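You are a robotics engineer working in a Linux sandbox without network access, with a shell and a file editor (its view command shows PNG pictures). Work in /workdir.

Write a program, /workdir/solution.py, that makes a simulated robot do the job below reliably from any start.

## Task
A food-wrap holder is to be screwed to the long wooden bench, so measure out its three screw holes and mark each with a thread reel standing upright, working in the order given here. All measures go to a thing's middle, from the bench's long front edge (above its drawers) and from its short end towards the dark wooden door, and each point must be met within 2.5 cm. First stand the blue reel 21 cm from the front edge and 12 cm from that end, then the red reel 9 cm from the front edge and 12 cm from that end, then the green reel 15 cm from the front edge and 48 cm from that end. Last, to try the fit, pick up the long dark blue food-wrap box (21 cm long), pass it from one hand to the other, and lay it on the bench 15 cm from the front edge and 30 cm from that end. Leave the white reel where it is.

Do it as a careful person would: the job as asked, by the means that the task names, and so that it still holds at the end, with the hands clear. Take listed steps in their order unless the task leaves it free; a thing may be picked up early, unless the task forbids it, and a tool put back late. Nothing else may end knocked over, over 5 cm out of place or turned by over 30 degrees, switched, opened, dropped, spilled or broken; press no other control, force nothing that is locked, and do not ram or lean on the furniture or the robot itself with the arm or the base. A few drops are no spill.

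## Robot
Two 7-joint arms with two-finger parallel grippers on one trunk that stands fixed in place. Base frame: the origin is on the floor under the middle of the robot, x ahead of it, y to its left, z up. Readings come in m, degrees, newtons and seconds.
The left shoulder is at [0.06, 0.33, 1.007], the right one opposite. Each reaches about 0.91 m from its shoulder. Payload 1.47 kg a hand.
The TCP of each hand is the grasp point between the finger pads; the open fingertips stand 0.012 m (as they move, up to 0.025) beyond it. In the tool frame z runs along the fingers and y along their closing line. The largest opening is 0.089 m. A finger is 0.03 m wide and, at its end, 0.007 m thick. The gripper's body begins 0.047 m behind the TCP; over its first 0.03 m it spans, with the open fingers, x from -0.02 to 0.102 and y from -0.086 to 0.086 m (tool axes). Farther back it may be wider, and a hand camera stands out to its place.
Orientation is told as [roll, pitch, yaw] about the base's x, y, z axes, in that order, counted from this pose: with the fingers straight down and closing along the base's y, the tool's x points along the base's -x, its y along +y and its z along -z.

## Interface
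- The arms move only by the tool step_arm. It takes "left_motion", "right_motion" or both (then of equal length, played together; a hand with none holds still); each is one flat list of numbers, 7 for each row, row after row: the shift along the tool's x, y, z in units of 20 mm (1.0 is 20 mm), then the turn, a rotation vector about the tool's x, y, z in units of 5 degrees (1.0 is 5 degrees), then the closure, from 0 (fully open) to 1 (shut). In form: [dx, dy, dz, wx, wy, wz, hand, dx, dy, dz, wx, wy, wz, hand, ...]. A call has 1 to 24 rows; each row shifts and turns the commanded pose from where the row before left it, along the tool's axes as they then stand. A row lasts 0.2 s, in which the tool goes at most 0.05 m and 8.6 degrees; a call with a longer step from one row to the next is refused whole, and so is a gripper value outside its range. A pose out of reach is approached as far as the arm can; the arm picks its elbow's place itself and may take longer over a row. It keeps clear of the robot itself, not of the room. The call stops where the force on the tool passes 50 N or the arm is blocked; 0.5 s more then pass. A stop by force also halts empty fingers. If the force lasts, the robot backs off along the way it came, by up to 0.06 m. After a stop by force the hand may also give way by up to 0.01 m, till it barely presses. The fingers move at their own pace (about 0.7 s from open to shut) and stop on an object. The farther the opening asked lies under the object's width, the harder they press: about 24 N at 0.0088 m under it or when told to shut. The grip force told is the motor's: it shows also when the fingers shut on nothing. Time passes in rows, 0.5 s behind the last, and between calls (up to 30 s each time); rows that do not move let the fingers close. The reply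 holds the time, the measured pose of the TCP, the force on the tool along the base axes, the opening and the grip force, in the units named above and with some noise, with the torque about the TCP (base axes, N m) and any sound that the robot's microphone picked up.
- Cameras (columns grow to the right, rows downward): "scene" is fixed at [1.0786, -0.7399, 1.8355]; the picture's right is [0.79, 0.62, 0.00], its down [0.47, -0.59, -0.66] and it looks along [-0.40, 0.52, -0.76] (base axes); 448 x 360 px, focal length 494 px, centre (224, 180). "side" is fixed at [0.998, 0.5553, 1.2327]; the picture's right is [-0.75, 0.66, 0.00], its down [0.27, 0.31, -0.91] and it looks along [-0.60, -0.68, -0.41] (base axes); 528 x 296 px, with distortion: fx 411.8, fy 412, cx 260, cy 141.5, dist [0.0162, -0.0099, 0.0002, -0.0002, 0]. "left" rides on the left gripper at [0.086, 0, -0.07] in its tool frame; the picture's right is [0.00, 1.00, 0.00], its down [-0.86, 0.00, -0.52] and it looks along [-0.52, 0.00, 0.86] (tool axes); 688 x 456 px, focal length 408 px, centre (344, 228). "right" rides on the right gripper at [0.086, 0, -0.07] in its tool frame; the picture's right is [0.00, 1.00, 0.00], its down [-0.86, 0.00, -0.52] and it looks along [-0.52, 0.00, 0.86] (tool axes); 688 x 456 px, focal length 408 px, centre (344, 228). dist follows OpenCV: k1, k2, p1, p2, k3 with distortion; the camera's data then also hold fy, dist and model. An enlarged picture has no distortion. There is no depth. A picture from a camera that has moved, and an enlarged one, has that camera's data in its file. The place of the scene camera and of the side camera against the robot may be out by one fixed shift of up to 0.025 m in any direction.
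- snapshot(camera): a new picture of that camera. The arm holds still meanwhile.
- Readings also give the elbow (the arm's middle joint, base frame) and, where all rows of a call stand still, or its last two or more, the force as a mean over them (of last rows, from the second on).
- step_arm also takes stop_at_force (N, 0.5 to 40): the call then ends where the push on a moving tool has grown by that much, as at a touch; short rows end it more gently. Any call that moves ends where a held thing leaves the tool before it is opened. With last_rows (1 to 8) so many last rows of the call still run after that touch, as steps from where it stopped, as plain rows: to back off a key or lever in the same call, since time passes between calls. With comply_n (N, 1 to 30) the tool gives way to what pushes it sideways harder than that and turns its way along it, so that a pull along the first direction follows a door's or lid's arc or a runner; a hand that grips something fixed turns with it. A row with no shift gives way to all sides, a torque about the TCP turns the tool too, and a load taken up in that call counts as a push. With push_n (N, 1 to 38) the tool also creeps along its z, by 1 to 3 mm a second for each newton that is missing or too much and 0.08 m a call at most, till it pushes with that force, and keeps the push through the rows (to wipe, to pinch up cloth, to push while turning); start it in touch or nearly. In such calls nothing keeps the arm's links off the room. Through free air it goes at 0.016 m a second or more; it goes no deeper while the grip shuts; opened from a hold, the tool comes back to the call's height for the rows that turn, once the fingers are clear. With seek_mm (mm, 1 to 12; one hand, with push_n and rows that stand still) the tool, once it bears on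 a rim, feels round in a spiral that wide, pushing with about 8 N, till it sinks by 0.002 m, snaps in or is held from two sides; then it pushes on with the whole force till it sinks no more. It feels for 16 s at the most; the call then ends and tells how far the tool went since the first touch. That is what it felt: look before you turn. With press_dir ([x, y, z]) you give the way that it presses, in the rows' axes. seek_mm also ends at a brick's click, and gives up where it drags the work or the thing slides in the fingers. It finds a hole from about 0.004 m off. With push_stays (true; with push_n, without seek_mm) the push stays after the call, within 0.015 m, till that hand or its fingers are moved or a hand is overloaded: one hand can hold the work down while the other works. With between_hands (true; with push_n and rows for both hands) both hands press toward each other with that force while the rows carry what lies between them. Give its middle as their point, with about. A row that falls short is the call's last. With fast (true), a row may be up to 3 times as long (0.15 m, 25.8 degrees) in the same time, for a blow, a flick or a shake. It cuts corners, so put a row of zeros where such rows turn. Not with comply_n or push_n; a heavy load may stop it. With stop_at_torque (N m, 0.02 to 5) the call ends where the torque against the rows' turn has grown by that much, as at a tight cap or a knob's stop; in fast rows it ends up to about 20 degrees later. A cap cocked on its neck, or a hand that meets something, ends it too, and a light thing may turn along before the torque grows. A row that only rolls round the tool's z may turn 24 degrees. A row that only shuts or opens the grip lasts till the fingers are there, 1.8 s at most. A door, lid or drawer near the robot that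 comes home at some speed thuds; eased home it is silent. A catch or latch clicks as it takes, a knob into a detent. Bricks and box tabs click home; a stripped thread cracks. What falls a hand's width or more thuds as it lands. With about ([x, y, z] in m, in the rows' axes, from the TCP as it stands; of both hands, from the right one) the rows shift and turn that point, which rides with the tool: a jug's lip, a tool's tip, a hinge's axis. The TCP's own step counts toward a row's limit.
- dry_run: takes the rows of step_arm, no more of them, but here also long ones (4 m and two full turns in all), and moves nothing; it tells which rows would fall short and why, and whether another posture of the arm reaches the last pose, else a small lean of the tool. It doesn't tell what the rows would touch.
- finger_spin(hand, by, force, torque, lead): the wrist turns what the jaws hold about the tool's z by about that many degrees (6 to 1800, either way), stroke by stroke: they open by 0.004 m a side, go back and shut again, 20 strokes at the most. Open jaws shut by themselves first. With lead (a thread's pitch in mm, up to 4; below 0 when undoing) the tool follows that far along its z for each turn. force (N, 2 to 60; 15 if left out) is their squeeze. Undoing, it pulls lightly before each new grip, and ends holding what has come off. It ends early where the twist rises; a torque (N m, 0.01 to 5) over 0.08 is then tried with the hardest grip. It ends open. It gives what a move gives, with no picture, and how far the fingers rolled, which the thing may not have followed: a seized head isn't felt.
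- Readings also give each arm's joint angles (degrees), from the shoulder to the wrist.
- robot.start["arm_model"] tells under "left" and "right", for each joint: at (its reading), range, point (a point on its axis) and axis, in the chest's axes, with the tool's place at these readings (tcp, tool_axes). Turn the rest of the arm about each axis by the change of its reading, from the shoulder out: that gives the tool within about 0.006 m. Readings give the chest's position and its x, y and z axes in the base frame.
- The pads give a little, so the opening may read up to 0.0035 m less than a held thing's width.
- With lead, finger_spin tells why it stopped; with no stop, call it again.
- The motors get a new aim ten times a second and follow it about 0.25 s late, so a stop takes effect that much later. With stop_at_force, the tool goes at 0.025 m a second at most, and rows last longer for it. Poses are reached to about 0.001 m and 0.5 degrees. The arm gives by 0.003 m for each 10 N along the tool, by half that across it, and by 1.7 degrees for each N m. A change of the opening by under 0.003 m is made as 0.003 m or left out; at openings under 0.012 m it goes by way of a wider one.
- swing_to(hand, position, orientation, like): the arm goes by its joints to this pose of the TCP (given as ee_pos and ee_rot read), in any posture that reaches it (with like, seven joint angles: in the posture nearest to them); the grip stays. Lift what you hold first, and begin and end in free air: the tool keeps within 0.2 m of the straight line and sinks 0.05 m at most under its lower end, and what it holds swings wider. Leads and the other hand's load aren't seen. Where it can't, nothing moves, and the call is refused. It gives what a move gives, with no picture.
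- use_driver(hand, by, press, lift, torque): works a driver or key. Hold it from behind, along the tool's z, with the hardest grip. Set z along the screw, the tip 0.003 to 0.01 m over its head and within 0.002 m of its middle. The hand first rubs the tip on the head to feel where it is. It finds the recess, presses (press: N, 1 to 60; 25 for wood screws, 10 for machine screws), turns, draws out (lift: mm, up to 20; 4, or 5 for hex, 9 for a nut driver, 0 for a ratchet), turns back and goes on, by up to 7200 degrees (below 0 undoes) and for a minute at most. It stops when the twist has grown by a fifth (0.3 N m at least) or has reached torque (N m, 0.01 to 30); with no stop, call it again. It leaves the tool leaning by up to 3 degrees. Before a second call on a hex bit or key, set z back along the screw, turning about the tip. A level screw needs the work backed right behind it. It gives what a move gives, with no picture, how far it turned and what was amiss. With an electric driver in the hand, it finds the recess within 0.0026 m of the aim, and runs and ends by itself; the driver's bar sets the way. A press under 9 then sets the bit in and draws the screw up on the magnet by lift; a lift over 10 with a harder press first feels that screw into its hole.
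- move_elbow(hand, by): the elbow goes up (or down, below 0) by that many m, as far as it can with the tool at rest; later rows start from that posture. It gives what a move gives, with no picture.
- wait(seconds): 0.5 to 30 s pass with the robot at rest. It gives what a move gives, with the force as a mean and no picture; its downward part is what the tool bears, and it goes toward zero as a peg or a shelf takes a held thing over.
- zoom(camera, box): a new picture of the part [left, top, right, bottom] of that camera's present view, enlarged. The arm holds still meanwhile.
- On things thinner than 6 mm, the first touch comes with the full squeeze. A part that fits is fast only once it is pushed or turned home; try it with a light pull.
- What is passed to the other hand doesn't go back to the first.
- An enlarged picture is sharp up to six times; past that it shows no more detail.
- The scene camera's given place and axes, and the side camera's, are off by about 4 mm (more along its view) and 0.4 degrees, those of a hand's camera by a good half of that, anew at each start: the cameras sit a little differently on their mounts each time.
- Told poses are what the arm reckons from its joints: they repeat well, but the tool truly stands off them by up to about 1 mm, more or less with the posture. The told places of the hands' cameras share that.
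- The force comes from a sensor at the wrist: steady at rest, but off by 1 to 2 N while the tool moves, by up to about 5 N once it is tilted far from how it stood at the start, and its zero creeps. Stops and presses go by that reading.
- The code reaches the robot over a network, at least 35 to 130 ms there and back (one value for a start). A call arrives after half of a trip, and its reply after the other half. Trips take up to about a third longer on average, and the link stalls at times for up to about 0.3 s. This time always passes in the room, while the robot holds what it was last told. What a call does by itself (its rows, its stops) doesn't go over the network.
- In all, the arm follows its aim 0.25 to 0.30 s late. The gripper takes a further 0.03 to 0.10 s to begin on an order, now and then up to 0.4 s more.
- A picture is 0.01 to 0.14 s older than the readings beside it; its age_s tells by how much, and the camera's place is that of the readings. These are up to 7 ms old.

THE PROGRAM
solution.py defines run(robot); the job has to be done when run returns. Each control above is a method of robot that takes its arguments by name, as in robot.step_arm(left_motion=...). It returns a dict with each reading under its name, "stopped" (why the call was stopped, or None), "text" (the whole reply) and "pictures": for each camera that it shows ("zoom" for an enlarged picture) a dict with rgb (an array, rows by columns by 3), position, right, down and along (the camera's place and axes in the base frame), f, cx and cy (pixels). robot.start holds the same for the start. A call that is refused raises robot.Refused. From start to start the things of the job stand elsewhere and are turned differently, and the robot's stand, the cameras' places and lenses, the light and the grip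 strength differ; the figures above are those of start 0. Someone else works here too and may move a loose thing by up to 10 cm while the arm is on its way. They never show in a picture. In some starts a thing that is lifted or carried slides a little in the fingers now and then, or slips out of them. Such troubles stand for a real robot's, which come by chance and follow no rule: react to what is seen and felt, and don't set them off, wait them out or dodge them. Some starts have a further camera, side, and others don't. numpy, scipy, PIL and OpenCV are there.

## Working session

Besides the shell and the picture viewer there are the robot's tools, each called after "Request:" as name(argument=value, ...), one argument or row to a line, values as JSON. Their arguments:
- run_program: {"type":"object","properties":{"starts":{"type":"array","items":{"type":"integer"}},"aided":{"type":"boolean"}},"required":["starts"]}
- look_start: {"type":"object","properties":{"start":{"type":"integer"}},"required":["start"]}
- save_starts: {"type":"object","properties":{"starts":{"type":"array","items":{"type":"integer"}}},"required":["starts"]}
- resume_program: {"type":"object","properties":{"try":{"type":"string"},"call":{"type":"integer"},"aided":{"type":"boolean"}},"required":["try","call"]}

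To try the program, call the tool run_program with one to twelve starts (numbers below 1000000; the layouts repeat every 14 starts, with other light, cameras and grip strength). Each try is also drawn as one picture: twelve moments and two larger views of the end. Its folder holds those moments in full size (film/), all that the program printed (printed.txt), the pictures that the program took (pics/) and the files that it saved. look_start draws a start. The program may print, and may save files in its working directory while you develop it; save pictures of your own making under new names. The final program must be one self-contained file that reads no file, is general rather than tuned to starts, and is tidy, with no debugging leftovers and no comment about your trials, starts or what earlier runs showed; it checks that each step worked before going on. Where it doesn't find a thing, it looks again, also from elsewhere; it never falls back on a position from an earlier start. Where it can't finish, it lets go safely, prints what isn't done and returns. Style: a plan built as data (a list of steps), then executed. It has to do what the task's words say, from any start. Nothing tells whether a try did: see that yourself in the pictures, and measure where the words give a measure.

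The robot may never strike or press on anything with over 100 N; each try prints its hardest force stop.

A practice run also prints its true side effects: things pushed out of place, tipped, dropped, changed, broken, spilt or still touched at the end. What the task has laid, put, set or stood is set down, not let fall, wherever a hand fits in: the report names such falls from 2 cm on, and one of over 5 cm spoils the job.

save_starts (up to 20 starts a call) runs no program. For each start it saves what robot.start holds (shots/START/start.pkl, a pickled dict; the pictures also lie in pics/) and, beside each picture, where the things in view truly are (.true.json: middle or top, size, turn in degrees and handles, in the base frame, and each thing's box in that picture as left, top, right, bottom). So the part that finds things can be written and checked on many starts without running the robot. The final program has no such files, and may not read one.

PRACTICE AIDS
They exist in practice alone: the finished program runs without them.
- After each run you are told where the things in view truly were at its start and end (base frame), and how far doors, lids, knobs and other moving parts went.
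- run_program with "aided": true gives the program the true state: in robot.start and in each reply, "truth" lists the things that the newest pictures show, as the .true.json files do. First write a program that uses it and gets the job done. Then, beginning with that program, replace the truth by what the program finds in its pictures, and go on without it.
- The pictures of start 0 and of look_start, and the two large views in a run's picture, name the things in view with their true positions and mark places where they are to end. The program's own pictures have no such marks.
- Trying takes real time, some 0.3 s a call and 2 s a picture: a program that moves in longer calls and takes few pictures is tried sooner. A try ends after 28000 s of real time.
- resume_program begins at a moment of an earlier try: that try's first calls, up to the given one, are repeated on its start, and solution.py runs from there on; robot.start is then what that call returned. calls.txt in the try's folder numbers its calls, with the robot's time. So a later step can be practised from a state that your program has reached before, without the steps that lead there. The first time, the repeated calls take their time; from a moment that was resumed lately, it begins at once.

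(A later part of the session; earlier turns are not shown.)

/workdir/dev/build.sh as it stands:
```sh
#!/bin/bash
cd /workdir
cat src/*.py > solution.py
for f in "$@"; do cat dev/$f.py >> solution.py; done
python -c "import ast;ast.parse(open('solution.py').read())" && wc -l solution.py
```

Request:
run_program(
  starts=[42,43,44,45,46,47,48,49,50,51,52,53],
)

```text
start 42: the program ran to its end; ended at 190 s after 89 calls; force stops 0; side effects: none; picture: runs/030_start42/film.png
truly, at the start (base frame, m): blue thread reel middle [0.696, 0.006, 0.82], turned 62.0 degrees; red thread reel middle [0.602, -0.027, 0.82], turned 172.0 degrees; green thread reel middle [0.644, 0.091, 0.82], turned -150.0 degrees; food wrap box middle [0.631, -0.448, 0.825], turned 180.0 degrees; white thread reel middle [0.76, 0.03, 0.82], turned 180.0 degrees
truly, at the end (base frame, m): blue thread reel middle [0.681, 0.25, 0.82], turned 68.0 degrees; front edge strip top [0.597, -0.58, 0.8], turned -90.0 degrees; red thread reel middle [0.563, 0.25, 0.82], turned -172.0 degrees; green thread reel middle [0.621, -0.111, 0.82], turned 172.0 degrees; food wrap box middle [0.623, 0.067, 0.825], turned -90.0 degrees
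truly, parts that move: spoon drawer slides from 0 (shut) to 320 (open) mm: 0 at the start, 0 to 0 on the way, 0 at the end; egg steamer start key slides from 0 (shut) to 3 (open) mm: -0 at the start, -0 to -0 on the way, -0 at the end; chopstick drawer slides from 0 (shut) to 320 (open) mm: 0 at the start, 0 to 0 on the way, 0 at the end; coffee mix drawer slides from 0 (shut) to 320 (open) mm: 0 at the start, 0 to 0 on the way, 0 at the end; fish bread maker start key slides from 0 (shut) to 3 (open) mm: -0 at the start, -0 to -0 on the way, -0 at the end
Done: stand the blue reel, 21 cm from the front edge and 12 cm from the end.
Done: stand the red reel, 9 cm from the front edge and 12 cm from the end.
Done: stand the green reel, 15 cm from the front edge and 48 cm from the end.
Done: pass and lay the box, 15 cm from the front edge and 30 cm from the end.

start 43: the program ran to its end; ended at 195 s after 91 calls; force stops 0; side effects: none; picture: runs/030_start43/film.png
truly, at the start (base frame, m): blue thread reel middle [0.655, 0.023, 0.82], turned 71.0 degrees; front edge strip top [0.597, -0.53, 0.8], turned -90.0 degrees; red thread reel middle [0.555, 0.036, 0.82], turned 2.0 degrees; green thread reel middle [0.624, 0.099, 0.82], turned 62.0 degrees; food wrap box middle [0.572, -0.303, 0.825], turned 180.0 degrees
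truly, at the end (base frame, m): blue thread reel middle [0.683, 0.301, 0.82], turned 91.0 degrees; front edge strip top [0.597, -0.53, 0.8], turned -90.0 degrees; red thread reel middle [0.563, 0.301, 0.82], turned 31.0 degrees; green thread reel middle [0.625, -0.06, 0.82], turned 31.0 degrees; food wrap box middle [0.623, 0.121, 0.825], turned -90.0 degrees
truly, parts that move: spoon drawer slides from 0 (shut) to 320 (open) mm: 0 at the start, 0 to 0 on the way, 0 at the end; egg steamer start key slides from 0 (shut) to 3 (open) mm: -0 at the start, -0 to -0 on the way, -0 at the end; chopstick drawer slides from 0 (shut) to 320 (open) mm: 0 at the start, 0 to 0 on the way, 0 at the end
Done: stand the blue reel, 21 cm from the front edge and 12 cm from the end.
Done: stand the red reel, 9 cm from the front edge and 12 cm from the end.
Done: stand the green reel, 15 cm from the front edge and 48 cm from the end.
Done: pass and lay the box, 15 cm from the front edge and 30 cm from the end.

start 44: the program ran to its end; ended at 448 s after 204 calls; force stops 0; side effects: none; picture: runs/030_start44/film.png
truly, at the start (base frame, m): blue thread reel middle [0.654, 0.063, 0.82], turned 71.0 degrees; red thread reel middle [0.583, 0.044, 0.82], turned -111.0 degrees; green thread reel middle [0.627, 0.118, 0.82], turned -4.0 degrees; food wrap box middle [0.598, -0.218, 0.825], turned 180.0 degrees; white thread reel middle [0.76, 0.08, 0.82], turned 180.0 degrees
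truly, at the end (base frame, m): blue thread reel middle [0.681, 0.3, 0.82], turned -135.0 degrees; front edge strip top [0.597, -0.53, 0.8], turned -90.0 degrees; red thread reel middle [0.56, 0.3, 0.82], turned -80.0 degrees; green thread reel middle [0.617, -0.064, 0.82], turned -33.0 degrees; food wrap box middle [0.616, 0.119, 0.825], turned -90.0 degrees
truly, parts that move: spoon drawer slides from 0 (shut) to 320 (open) mm: 0 at the start, 0 to 0 on the way, 0 at the end; egg steamer start key slides from 0 (shut) to 3 (open) mm: -0 at the start, -0 to -0 on the way, -0 at the end; chopstick drawer slides from 0 (shut) to 320 (open) mm: 0 at the start, 0 to 0 on the way, 0 at the end
Trouble: stopped in row 10 (left hand): the held thing left the tool.
Trouble: stopped in row 8 (left hand): the held thing left the tool.
Trouble: stopped in row 6 (right hand): the held thing left the tool.
Trouble: stopped in row 16 (right hand): the held thing left the tool.
Done: stand the blue reel, 21 cm from the front edge and 12 cm from the end.
Done: stand the red reel, 9 cm from the front edge and 12 cm from the end.
Done: stand the green reel, 15 cm from the front edge and 48 cm from the end.
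Done: pass and lay the box, 15 cm from the front edge and 30 cm from the end.

start 45: the program ran to its end; ended at 407 s after 202 calls; force stops 0; side effects: reel tipped; picture: runs/030_start45/film.png
truly, at the start (base frame, m): blue thread reel middle [0.688, -0.014, 0.82], turned 146.0 degrees; front edge strip top [0.597, -0.58, 0.8], turned -90.0 degrees; red thread reel middle [0.582, -0.013, 0.82], turned -128.0 degrees; green thread reel middle [0.615, 0.062, 0.82], turned -60.0 degrees; food wrap box middle [0.546, -0.336, 0.825], turned -180.0 degrees; white thread reel middle [0.76, 0.03, 0.82], turned -180.0 degrees
truly, at the end (base frame, m): blue thread reel middle [0.68, 0.246, 0.82], turned 161.0 degrees; front edge strip top [0.597, -0.58, 0.8], turned -90.0 degrees; red thread reel middle [0.56, 0.245, 0.82], turned 8.0 degrees; green thread reel middle [0.629, -0.114, 0.82], turned -155.0 degrees; food wrap box middle [0.625, 0.063, 0.825], turned -90.0 degrees
truly, parts that move: spoon drawer slides from 0 (shut) to 320 (open) mm: 0 at the start, 0 to 0 on the way, 0 at the end; egg steamer start key slides from 0 (shut) to 3 (open) mm: -0 at the start, -0 to -0 on the way, -0 at the end; chopstick drawer slides from 0 (shut) to 320 (open) mm: 0 at the start, 0 to 0 on the way, 0 at the end
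Trouble: stopped in row 13 (left hand): the held thing left the tool.
Trouble: stopped in row 13 (right hand): the held thing left the tool.
Trouble: stopped in row 12 (right hand): the held thing left the tool.
Trouble: the green reel is not as it seemed from afar.
Done: stand the blue reel, 21 cm from the front edge and 12 cm from the end.
Done: stand the red reel, 9 cm from the front edge and 12 cm from the end.
Done: stand the green reel, 15 cm from the front edge and 48 cm from the end.
Done: pass and lay the box, 15 cm from the front edge and 30 cm from the end.

start 46: the program ran to its end; ended at 194 s after 90 calls; force stops 0; side effects: none; picture: runs/030_start46/film.png
truly, at the start (base frame, m): blue thread reel middle [0.757, 0.014, 0.82], turned -61.0 degrees; front edge strip top [0.647, -0.58, 0.8], turned -90.0 degrees; red thread reel middle [0.647, -0.008, 0.82], turned 79.0 degrees; green thread reel middle [0.689, 0.063, 0.82], turned 140.0 degrees; food wrap box middle [0.701, -0.297, 0.825], turned -180.0 degrees
truly, at the end (base frame, m): blue thread reel middle [0.73, 0.244, 0.82], turned -80.0 degrees; front edge strip top [0.647, -0.58, 0.8], turned -90.0 degrees; red thread reel middle [0.609, 0.244, 0.82], turned 98.0 degrees; green thread reel middle [0.675, -0.119, 0.82], turned 127.0 degrees; food wrap box middle [0.673, 0.062, 0.825], turned -90.0 degrees
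truly, parts that move: spoon drawer slides from 0 (shut) to 320 (open) mm: 0 at the start, 0 to 0 on the way, 0 at the end; egg steamer start key slides from 0 (shut) to 3 (open) mm: -0 at the start, -0 to -0 on the way, -0 at the end; chopstick drawer slides from 0 (shut) to 320 (open) mm: 0 at the start, 0 to 0 on the way, 0 at the end
Done: stand the blue reel, 21 cm from the front edge and 12 cm from the end.
Done: stand the red reel, 9 cm from the front edge and 12 cm from the end.
Done: stand the green reel, 15 cm from the front edge and 48 cm from the end.
Done: pass and lay the box, 15 cm from the front edge and 30 cm from the end.

start 47: the program ran to its end; ended at 199 s after 92 calls; force stops 0; side effects: none; picture: runs/030_start47/film.png
truly, at the start (base frame, m): blue thread reel middle [0.649, 0.046, 0.82], turned 25.0 degrees; red thread reel middle [0.565, 0.043, 0.82], turned -141.0 degrees; green thread reel middle [0.611, 0.111, 0.82], turned 95.0 degrees; food wrap box middle [0.652, -0.182, 0.825], turned 180.0 degrees; white thread reel middle [0.76, 0.08, 0.82], turned 180.0 degrees
truly, at the end (base frame, m): blue thread reel middle [0.683, 0.303, 0.82], turned 44.0 degrees; front edge strip top [0.597, -0.53, 0.8], turned -90.0 degrees; red thread reel middle [0.562, 0.302, 0.82], turned -123.0 degrees; green thread reel middle [0.624, -0.058, 0.82], turned 68.0 degrees; food wrap box middle [0.623, 0.123, 0.825], turned -90.0 degrees
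truly, parts that move: spoon drawer slides from 0 (shut) to 320 (open) mm: 0 at the start, 0 to 0 on the way, 0 at the end; egg steamer start key slides from 0 (shut) to 3 (open) mm: -0 at the start, -0 to -0 on the way, -0 at the end; chopstick drawer slides from 0 (shut) to 320 (open) mm: 0 at the start, 0 to 0 on the way, 0 at the end
Done: stand the blue reel, 21 cm from the front edge and 12 cm from the end.
Done: stand the red reel, 9 cm from the front edge and 12 cm from the end.
Done: stand the green reel, 15 cm from the front edge and 48 cm from the end.
Done: pass and lay the box, 15 cm from the front edge and 30 cm from the end.

start 48: the program ran to its end; ended at 253 s after 116 calls; force stops 0; side effects: none; picture: runs/030_start48/film.png
truly, at the start (base frame, m): blue thread reel middle [0.702, -0.013, 0.82], turned -67.0 degrees; front edge strip top [0.597, -0.58, 0.8], turned -90.0 degrees; red thread reel middle [0.607, -0.011, 0.82], turned -121.0 degrees; green thread reel middle [0.651, 0.072, 0.82], turned -109.0 degrees; food wrap box middle [0.677, -0.199, 0.825], turned 180.0 degrees; white thread reel middle [0.76, 0.03, 0.82], turned 180.0 degrees
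truly, at the end (base frame, m): blue thread reel middle [0.683, 0.249, 0.82], turned -68.0 degrees; front edge strip top [0.597, -0.58, 0.8], turned -90.0 degrees; red thread reel middle [0.563, 0.25, 0.82], turned -106.0 degrees; green thread reel middle [0.624, -0.114, 0.82], turned -70.0 degrees; food wrap box middle [0.624, 0.067, 0.825], turned -90.0 degrees
truly, parts that move: spoon drawer slides from 0 (shut) to 320 (open) mm: 0 at the start, 0 to 0 on the way, 0 at the end; egg steamer start key slides from 0 (shut) to 3 (open) mm: -0 at the start, -0 to -0 on the way, -0 at the end; chopstick drawer slides from 0 (shut) to 320 (open) mm: 0 at the start, 0 to 0 on the way, 0 at the end
Trouble: stopped in row 11 (right hand): the held thing left the tool.
Done: stand the blue reel, 21 cm from the front edge and 12 cm from the end.
Done: stand the red reel, 9 cm from the front edge and 12 cm from the end.
Done: stand the green reel, 15 cm from the front edge and 48 cm from the end.
Done: pass and lay the box, 15 cm from the front edge and 30 cm from the end.

start 49: the program ran to its end; ended at 211 s after 90 calls; force stops 0; side effects: none; picture: runs/030_start49/film.png
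truly, at the start (base frame, m): blue thread reel middle [0.666, -0.012, 0.82], turned 110.0 degrees; front edge strip top [0.597, -0.58, 0.8], turned -90.0 degrees; red thread reel middle [0.606, -0.008, 0.82], turned 52.0 degrees; green thread reel middle [0.647, 0.06, 0.82], turned 154.0 degrees; food wrap box middle [0.682, -0.197, 0.825], turned 180.0 degrees
truly, at the end (base frame, m): blue thread reel middle [0.683, 0.249, 0.82], turned 140.0 degrees; front edge strip top [0.597, -0.58, 0.8], turned -90.0 degrees; red thread reel middle [0.562, 0.25, 0.82], turned 52.0 degrees; green thread reel middle [0.622, -0.116, 0.82], turned -164.0 degrees; food wrap box middle [0.623, 0.065, 0.825], turned -90.0 degrees
truly, parts that move: spoon drawer slides from 0 (shut) to 320 (open) mm: 0 at the start, 0 to 0 on the way, 0 at the end; egg steamer start key slides from 0 (shut) to 3 (open) mm: -0 at the start, -0 to -0 on the way, -0 at the end; chopstick drawer slides from 0 (shut) to 320 (open) mm: 0 at the start, 0 to 0 on the way, 0 at the end
Done: stand the blue reel, 21 cm from the front edge and 12 cm from the end.
Done: stand the red reel, 9 cm from the front edge and 12 cm from the end.
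Done: stand the green reel, 15 cm from the front edge and 48 cm from the end.
Done: pass and lay the box, 15 cm from the front edge and 30 cm from the end.

start 50: the program ran to its end; ended at 197 s after 88 calls; force stops 0; side effects: none; picture: runs/030_start50/film.png
truly, at the start (base frame, m): blue thread reel middle [0.664, 0.01, 0.82], turned 140.0 degrees; front edge strip top [0.597, -0.58, 0.8], turned -90.0 degrees; red thread reel middle [0.556, -0.02, 0.82], turned -129.0 degrees; green thread reel middle [0.596, 0.092, 0.82], turned 57.0 degrees; food wrap box middle [0.596, -0.375, 0.825], turned 180.0 degrees
truly, at the end (base frame, m): blue thread reel middle [0.686, 0.253, 0.82], turned 167.0 degrees; front edge strip top [0.597, -0.58, 0.8], turned -90.0 degrees; red thread reel middle [0.566, 0.252, 0.82], turned -116.0 degrees; green thread reel middle [0.625, -0.107, 0.82], turned 28.0 degrees; food wrap box middle [0.624, 0.072, 0.825], turned -90.0 degrees
truly, parts that move: spoon drawer slides from 0 (shut) to 320 (open) mm: 0 at the start, 0 to 0 on the way, 0 at the end; egg steamer start key slides from 0 (shut) to 3 (open) mm: -0 at the start, -0 to -0 on the way, -0 at the end; chopstick drawer slides from 0 (shut) to 320 (open) mm: 0 at the start, 0 to 0 on the way, 0 at the end; fish bread maker lid turns from 0 (shut) to 100 (open) degrees: -0 at the start, -0 to -0 on the way, -0 at the end
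Done: stand the blue reel, 21 cm from the front edge and 12 cm from the end.
Done: stand the red reel, 9 cm from the front edge and 12 cm from the end.
Done: stand the green reel, 15 cm from the front edge and 48 cm from the end.
Done: pass and lay the box, 15 cm from the front edge and 30 cm from the end.

start 51: the program ran to its end; ended at 219 s after 100 calls; force stops 0; side effects: none; picture: runs/030_start51/film.png
truly, at the start (base frame, m): blue thread reel middle [0.651, -0.032, 0.82], turned -68.0 degrees; red thread reel middle [0.551, 0.006, 0.82], turned 140.0 degrees; green thread reel middle [0.592, 0.097, 0.82], turned 94.0 degrees; food wrap box middle [0.559, -0.327, 0.825], turned 180.0 degrees
truly, at the end (base frame, m): blue thread reel middle [0.683, 0.246, 0.82], turned -37.0 degrees; front edge strip top [0.597, -0.58, 0.8], turned -90.0 degrees; red thread reel middle [0.561, 0.248, 0.82], turned 154.0 degrees; green thread reel middle [0.624, -0.112, 0.82], turned 65.0 degrees; food wrap box middle [0.622, 0.069, 0.825], turned -90.0 degrees
truly, parts that move: spoon drawer slides from 0 (shut) to 320 (open) mm: 0 at the start, 0 to 0 on the way, 0 at the end; egg steamer start key slides from 0 (shut) to 3 (open) mm: -0 at the start, -0 to -0 on the way, -0 at the end; chopstick drawer slides from 0 (shut) to 320 (open) mm: 0 at the start, 0 to 0 on the way, 0 at the end; fish bread maker lid turns from 0 (shut) to 100 (open) degrees: -0 at the start, -0 to -0 on the way, -0 at the end
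Trouble: the box is not as it seemed from afar.
Done: stand the blue reel, 21 cm from the front edge and 12 cm from the end.
Done: stand the red reel, 9 cm from the front edge and 12 cm from the end.
Done: stand the green reel, 15 cm from the front edge and 48 cm from the end.
Done: pass and lay the box, 15 cm from the front edge and 30 cm from the end.

start 52: the program ran to its end; ended at 192 s after 88 calls; force stops 0; side effects: none; picture: runs/030_start52/film.png
truly, at the start (base frame, m): blue thread reel middle [0.708, 0.007, 0.82], turned 1.0 degrees; front edge strip top [0.647, -0.58, 0.8], turned -90.0 degrees; red thread reel middle [0.62, -0.01, 0.82], turned 180.0 degrees; green thread reel middle [0.642, 0.058, 0.82], turned 91.0 degrees; food wrap box middle [0.733, -0.265, 0.825], turned 180.0 degrees
truly, at the end (base frame, m): blue thread reel middle [0.73, 0.245, 0.82], turned 13.0 degrees; front edge strip top [0.647, -0.58, 0.8], turned -90.0 degrees; red thread reel middle [0.61, 0.244, 0.82], turned -133.0 degrees; green thread reel middle [0.673, -0.119, 0.82], turned 81.0 degrees; food wrap box middle [0.674, 0.064, 0.825], turned -90.0 degrees
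truly, parts that move: spoon drawer slides from 0 (shut) to 320 (open) mm: 0 at the start, 0 to 0 on the way, 0 at the end; egg steamer start key slides from 0 (shut) to 3 (open) mm: -0 at the start, -0 to -0 on the way, -0 at the end; chopstick drawer slides from 0 (shut) to 320 (open) mm: 0 at the start, 0 to 0 on the way, 0 at the end
Done: stand the blue reel, 21 cm from the front edge and 12 cm from the end.
Done: stand the red reel, 9 cm from the front edge and 12 cm from the end.
Done: stand the green reel, 15 cm from the front edge and 48 cm from the end.
Done: pass and lay the box, 15 cm from the front edge and 30 cm from the end.

start 53: the program ran to its end; ended at 224 s after 103 calls; force stops 0; side effects: none; picture: runs/030_start53/film.png
truly, at the start (base frame, m): blue thread reel middle [0.689, 0.0, 0.82], turned 85.0 degrees; red thread reel middle [0.597, 0.007, 0.82], turned -172.0 degrees; green thread reel middle [0.618, 0.076, 0.82], turned -89.0 degrees; food wrap box middle [0.648, -0.168, 0.825], turned 180.0 degrees; white thread reel middle [0.76, 0.03, 0.82], turned 180.0 degrees; red bean cup middle [0.83, 0.25, 0.83], turned 180.0 degrees
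truly, at the end (base frame, m): blue thread reel middle [0.683, 0.249, 0.82], turned 97.0 degrees; front edge strip top [0.597, -0.58, 0.8], turned -90.0 degrees; red thread reel middle [0.561, 0.249, 0.82], turned -128.0 degrees; green thread reel middle [0.624, -0.112, 0.82], turned -150.0 degrees; food wrap box middle [0.624, 0.065, 0.825], turned -90.0 degrees
truly, parts that move: spoon drawer slides from 0 (shut) to 320 (open) mm: 0 at the start, 0 to 0 on the way, 0 at the end; egg steamer start key slides from 0 (shut) to 3 (open) mm: -0 at the start, -0 to -0 on the way, -0 at the end; chopstick drawer slides from 0 (shut) to 320 (open) mm: 0 at the start, 0 to 0 on the way, 0 at the end; fish bread maker lid turns from 0 (shut) to 100 (open) degrees: -0 at the start, -0 to -0 on the way, -0 at the end
Trouble: stopped in row 20 (left hand): the held thing left the tool.
Done: stand the blue reel, 21 cm from the front edge and 12 cm from the end.
Done: stand the red reel, 9 cm from the front edge and 12 cm from the end.
Done: stand the green reel, 15 cm from the front edge and 48 cm from the end.
Done: pass and lay the box, 15 cm from the front edge and 30 cm from the end.
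```

View /workdir/runs/030_start45/film.png

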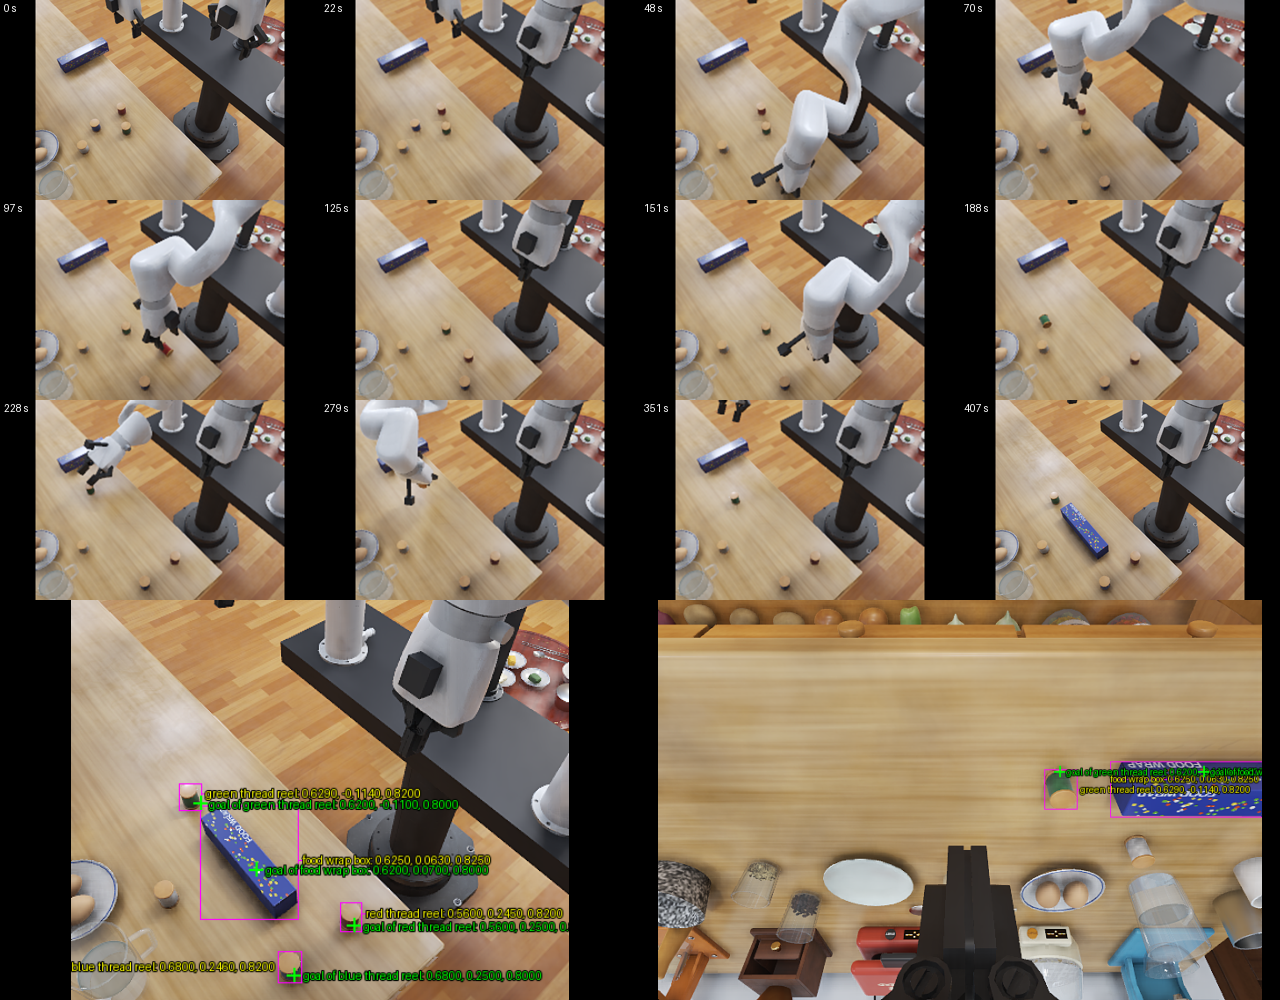

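```bash
cd /workdir; cmp solution.py dev/final_v3.py && cmp solution.py runs/030_start45/solution.py && echo final-intact; cat dev/probe_state.py; tail -3 runs/030_start45/calls.txt; for s in $(seq 42 53); do echo $s $(grep -c "left the tool\|is empty" runs/030_start$s/printed.txt); done | tr '\n' ';'
```

```text
final-intact


def run(robot):
    A=Arms(robot);s=robot.start
    np.set_printoptions(precision=3,suppress=True)
    for h in SIDE: print(h,A.pose(h),A.opening(h),s[h+'_finger_force'],s[h+'_contact_force'],s[h+'_wrist_torque'],s[h+'_joint angles'])
    print(s.get('stopped'))
    T={}
    for c in('scene','left','right'):
        for t in robot.snapshot(camera=c).get('truth') or []:
            if 'reel' in t['name'] or 'wrap' in t['name']: T[t['name']]=(t['centre'],t['yaw'],t['tilt'],t['size'] if 'wrap' in t['name'] else '')
    print(T)
200 406.6 s step_arm
201 406.6 s snapshot
202 406.8 s snapshot
42 0;43 0;44 4;45 3;46 0;47 0;48 1;49 0;50 0;51 0;52 0;53 1;
```

```bash
cd /workdir && dev/build.sh probe_state
```

```text
1179 solution.py
```

Request:
resume_program(
  try="030_start45",
  call=200,
  aided=true,
)

```text
start 45: the program ran to its end; ended at 407 s after 3 calls; force stops 0; side effects: reel tipped; picture: runs/031_start45/film.png
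truly, at the start (base frame, m): blue thread reel middle [0.688, -0.014, 0.82], turned 146.0 degrees; front edge strip top [0.597, -0.58, 0.8], turned -90.0 degrees; red thread reel middle [0.582, -0.013, 0.82], turned -128.0 degrees; green thread reel middle [0.615, 0.062, 0.82], turned -60.0 degrees; food wrap box middle [0.546, -0.336, 0.825], turned -180.0 degrees; white thread reel middle [0.76, 0.03, 0.82], turned -180.0 degrees
truly, at the end (base frame, m): blue thread reel middle [0.68, 0.246, 0.82], turned 161.0 degrees; front edge strip top [0.597, -0.58, 0.8], turned -90.0 degrees; red thread reel middle [0.56, 0.245, 0.82], turned 8.0 degrees; green thread reel middle [0.629, -0.114, 0.82], turned -155.0 degrees; food wrap box middle [0.625, 0.063, 0.825], turned -90.0 degrees
truly, parts that move: spoon drawer slides from 0 (shut) to 320 (open) mm: 0 at the start, 0 to 0 on the way, 0 at the end; chopstick drawer slides from 0 (shut) to 320 (open) mm: 0 at the start, 0 to 0 on the way, 0 at the end
left [   0.424    0.196    1.09  -179.7    -14.9  ] 0.0 19.4 [0.2, -0.3, -0.9] [0.04, 0.0, 0.03] [67.6, -35.6, -32.0, 126.6, -28.5, 74.1, -135.5]
right [  0.425  -0.235   1.089 180.252 -15.   ] 0.0 19.5 [-0.2, -0.2, -0.1] [0.04, -0.02, 0.01] [106.4, -68.3, -44.4, 124.4, -58.0, 103.5, -115.8]
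None
{'blue thread reel': ([0.68, 0.246, 0.82], 161.0, 0, ''), 'red thread reel': ([0.56, 0.245, 0.82], 8.0, 0, ''), 'green thread reel': ([0.629, -0.114, 0.82], -155.0, 180, ''), 'food wrap box': ([0.625, 0.063, 0.825], -90.0, 0, [0.21, 0.045, 0.05])}
```

```bash
cd /workdir && dev/build.sh && cmp solution.py runs/030_start53/solution.py && echo "final restored, same as the tried file"
```

```text
1167 solution.py
final restored, same as the tried file
```

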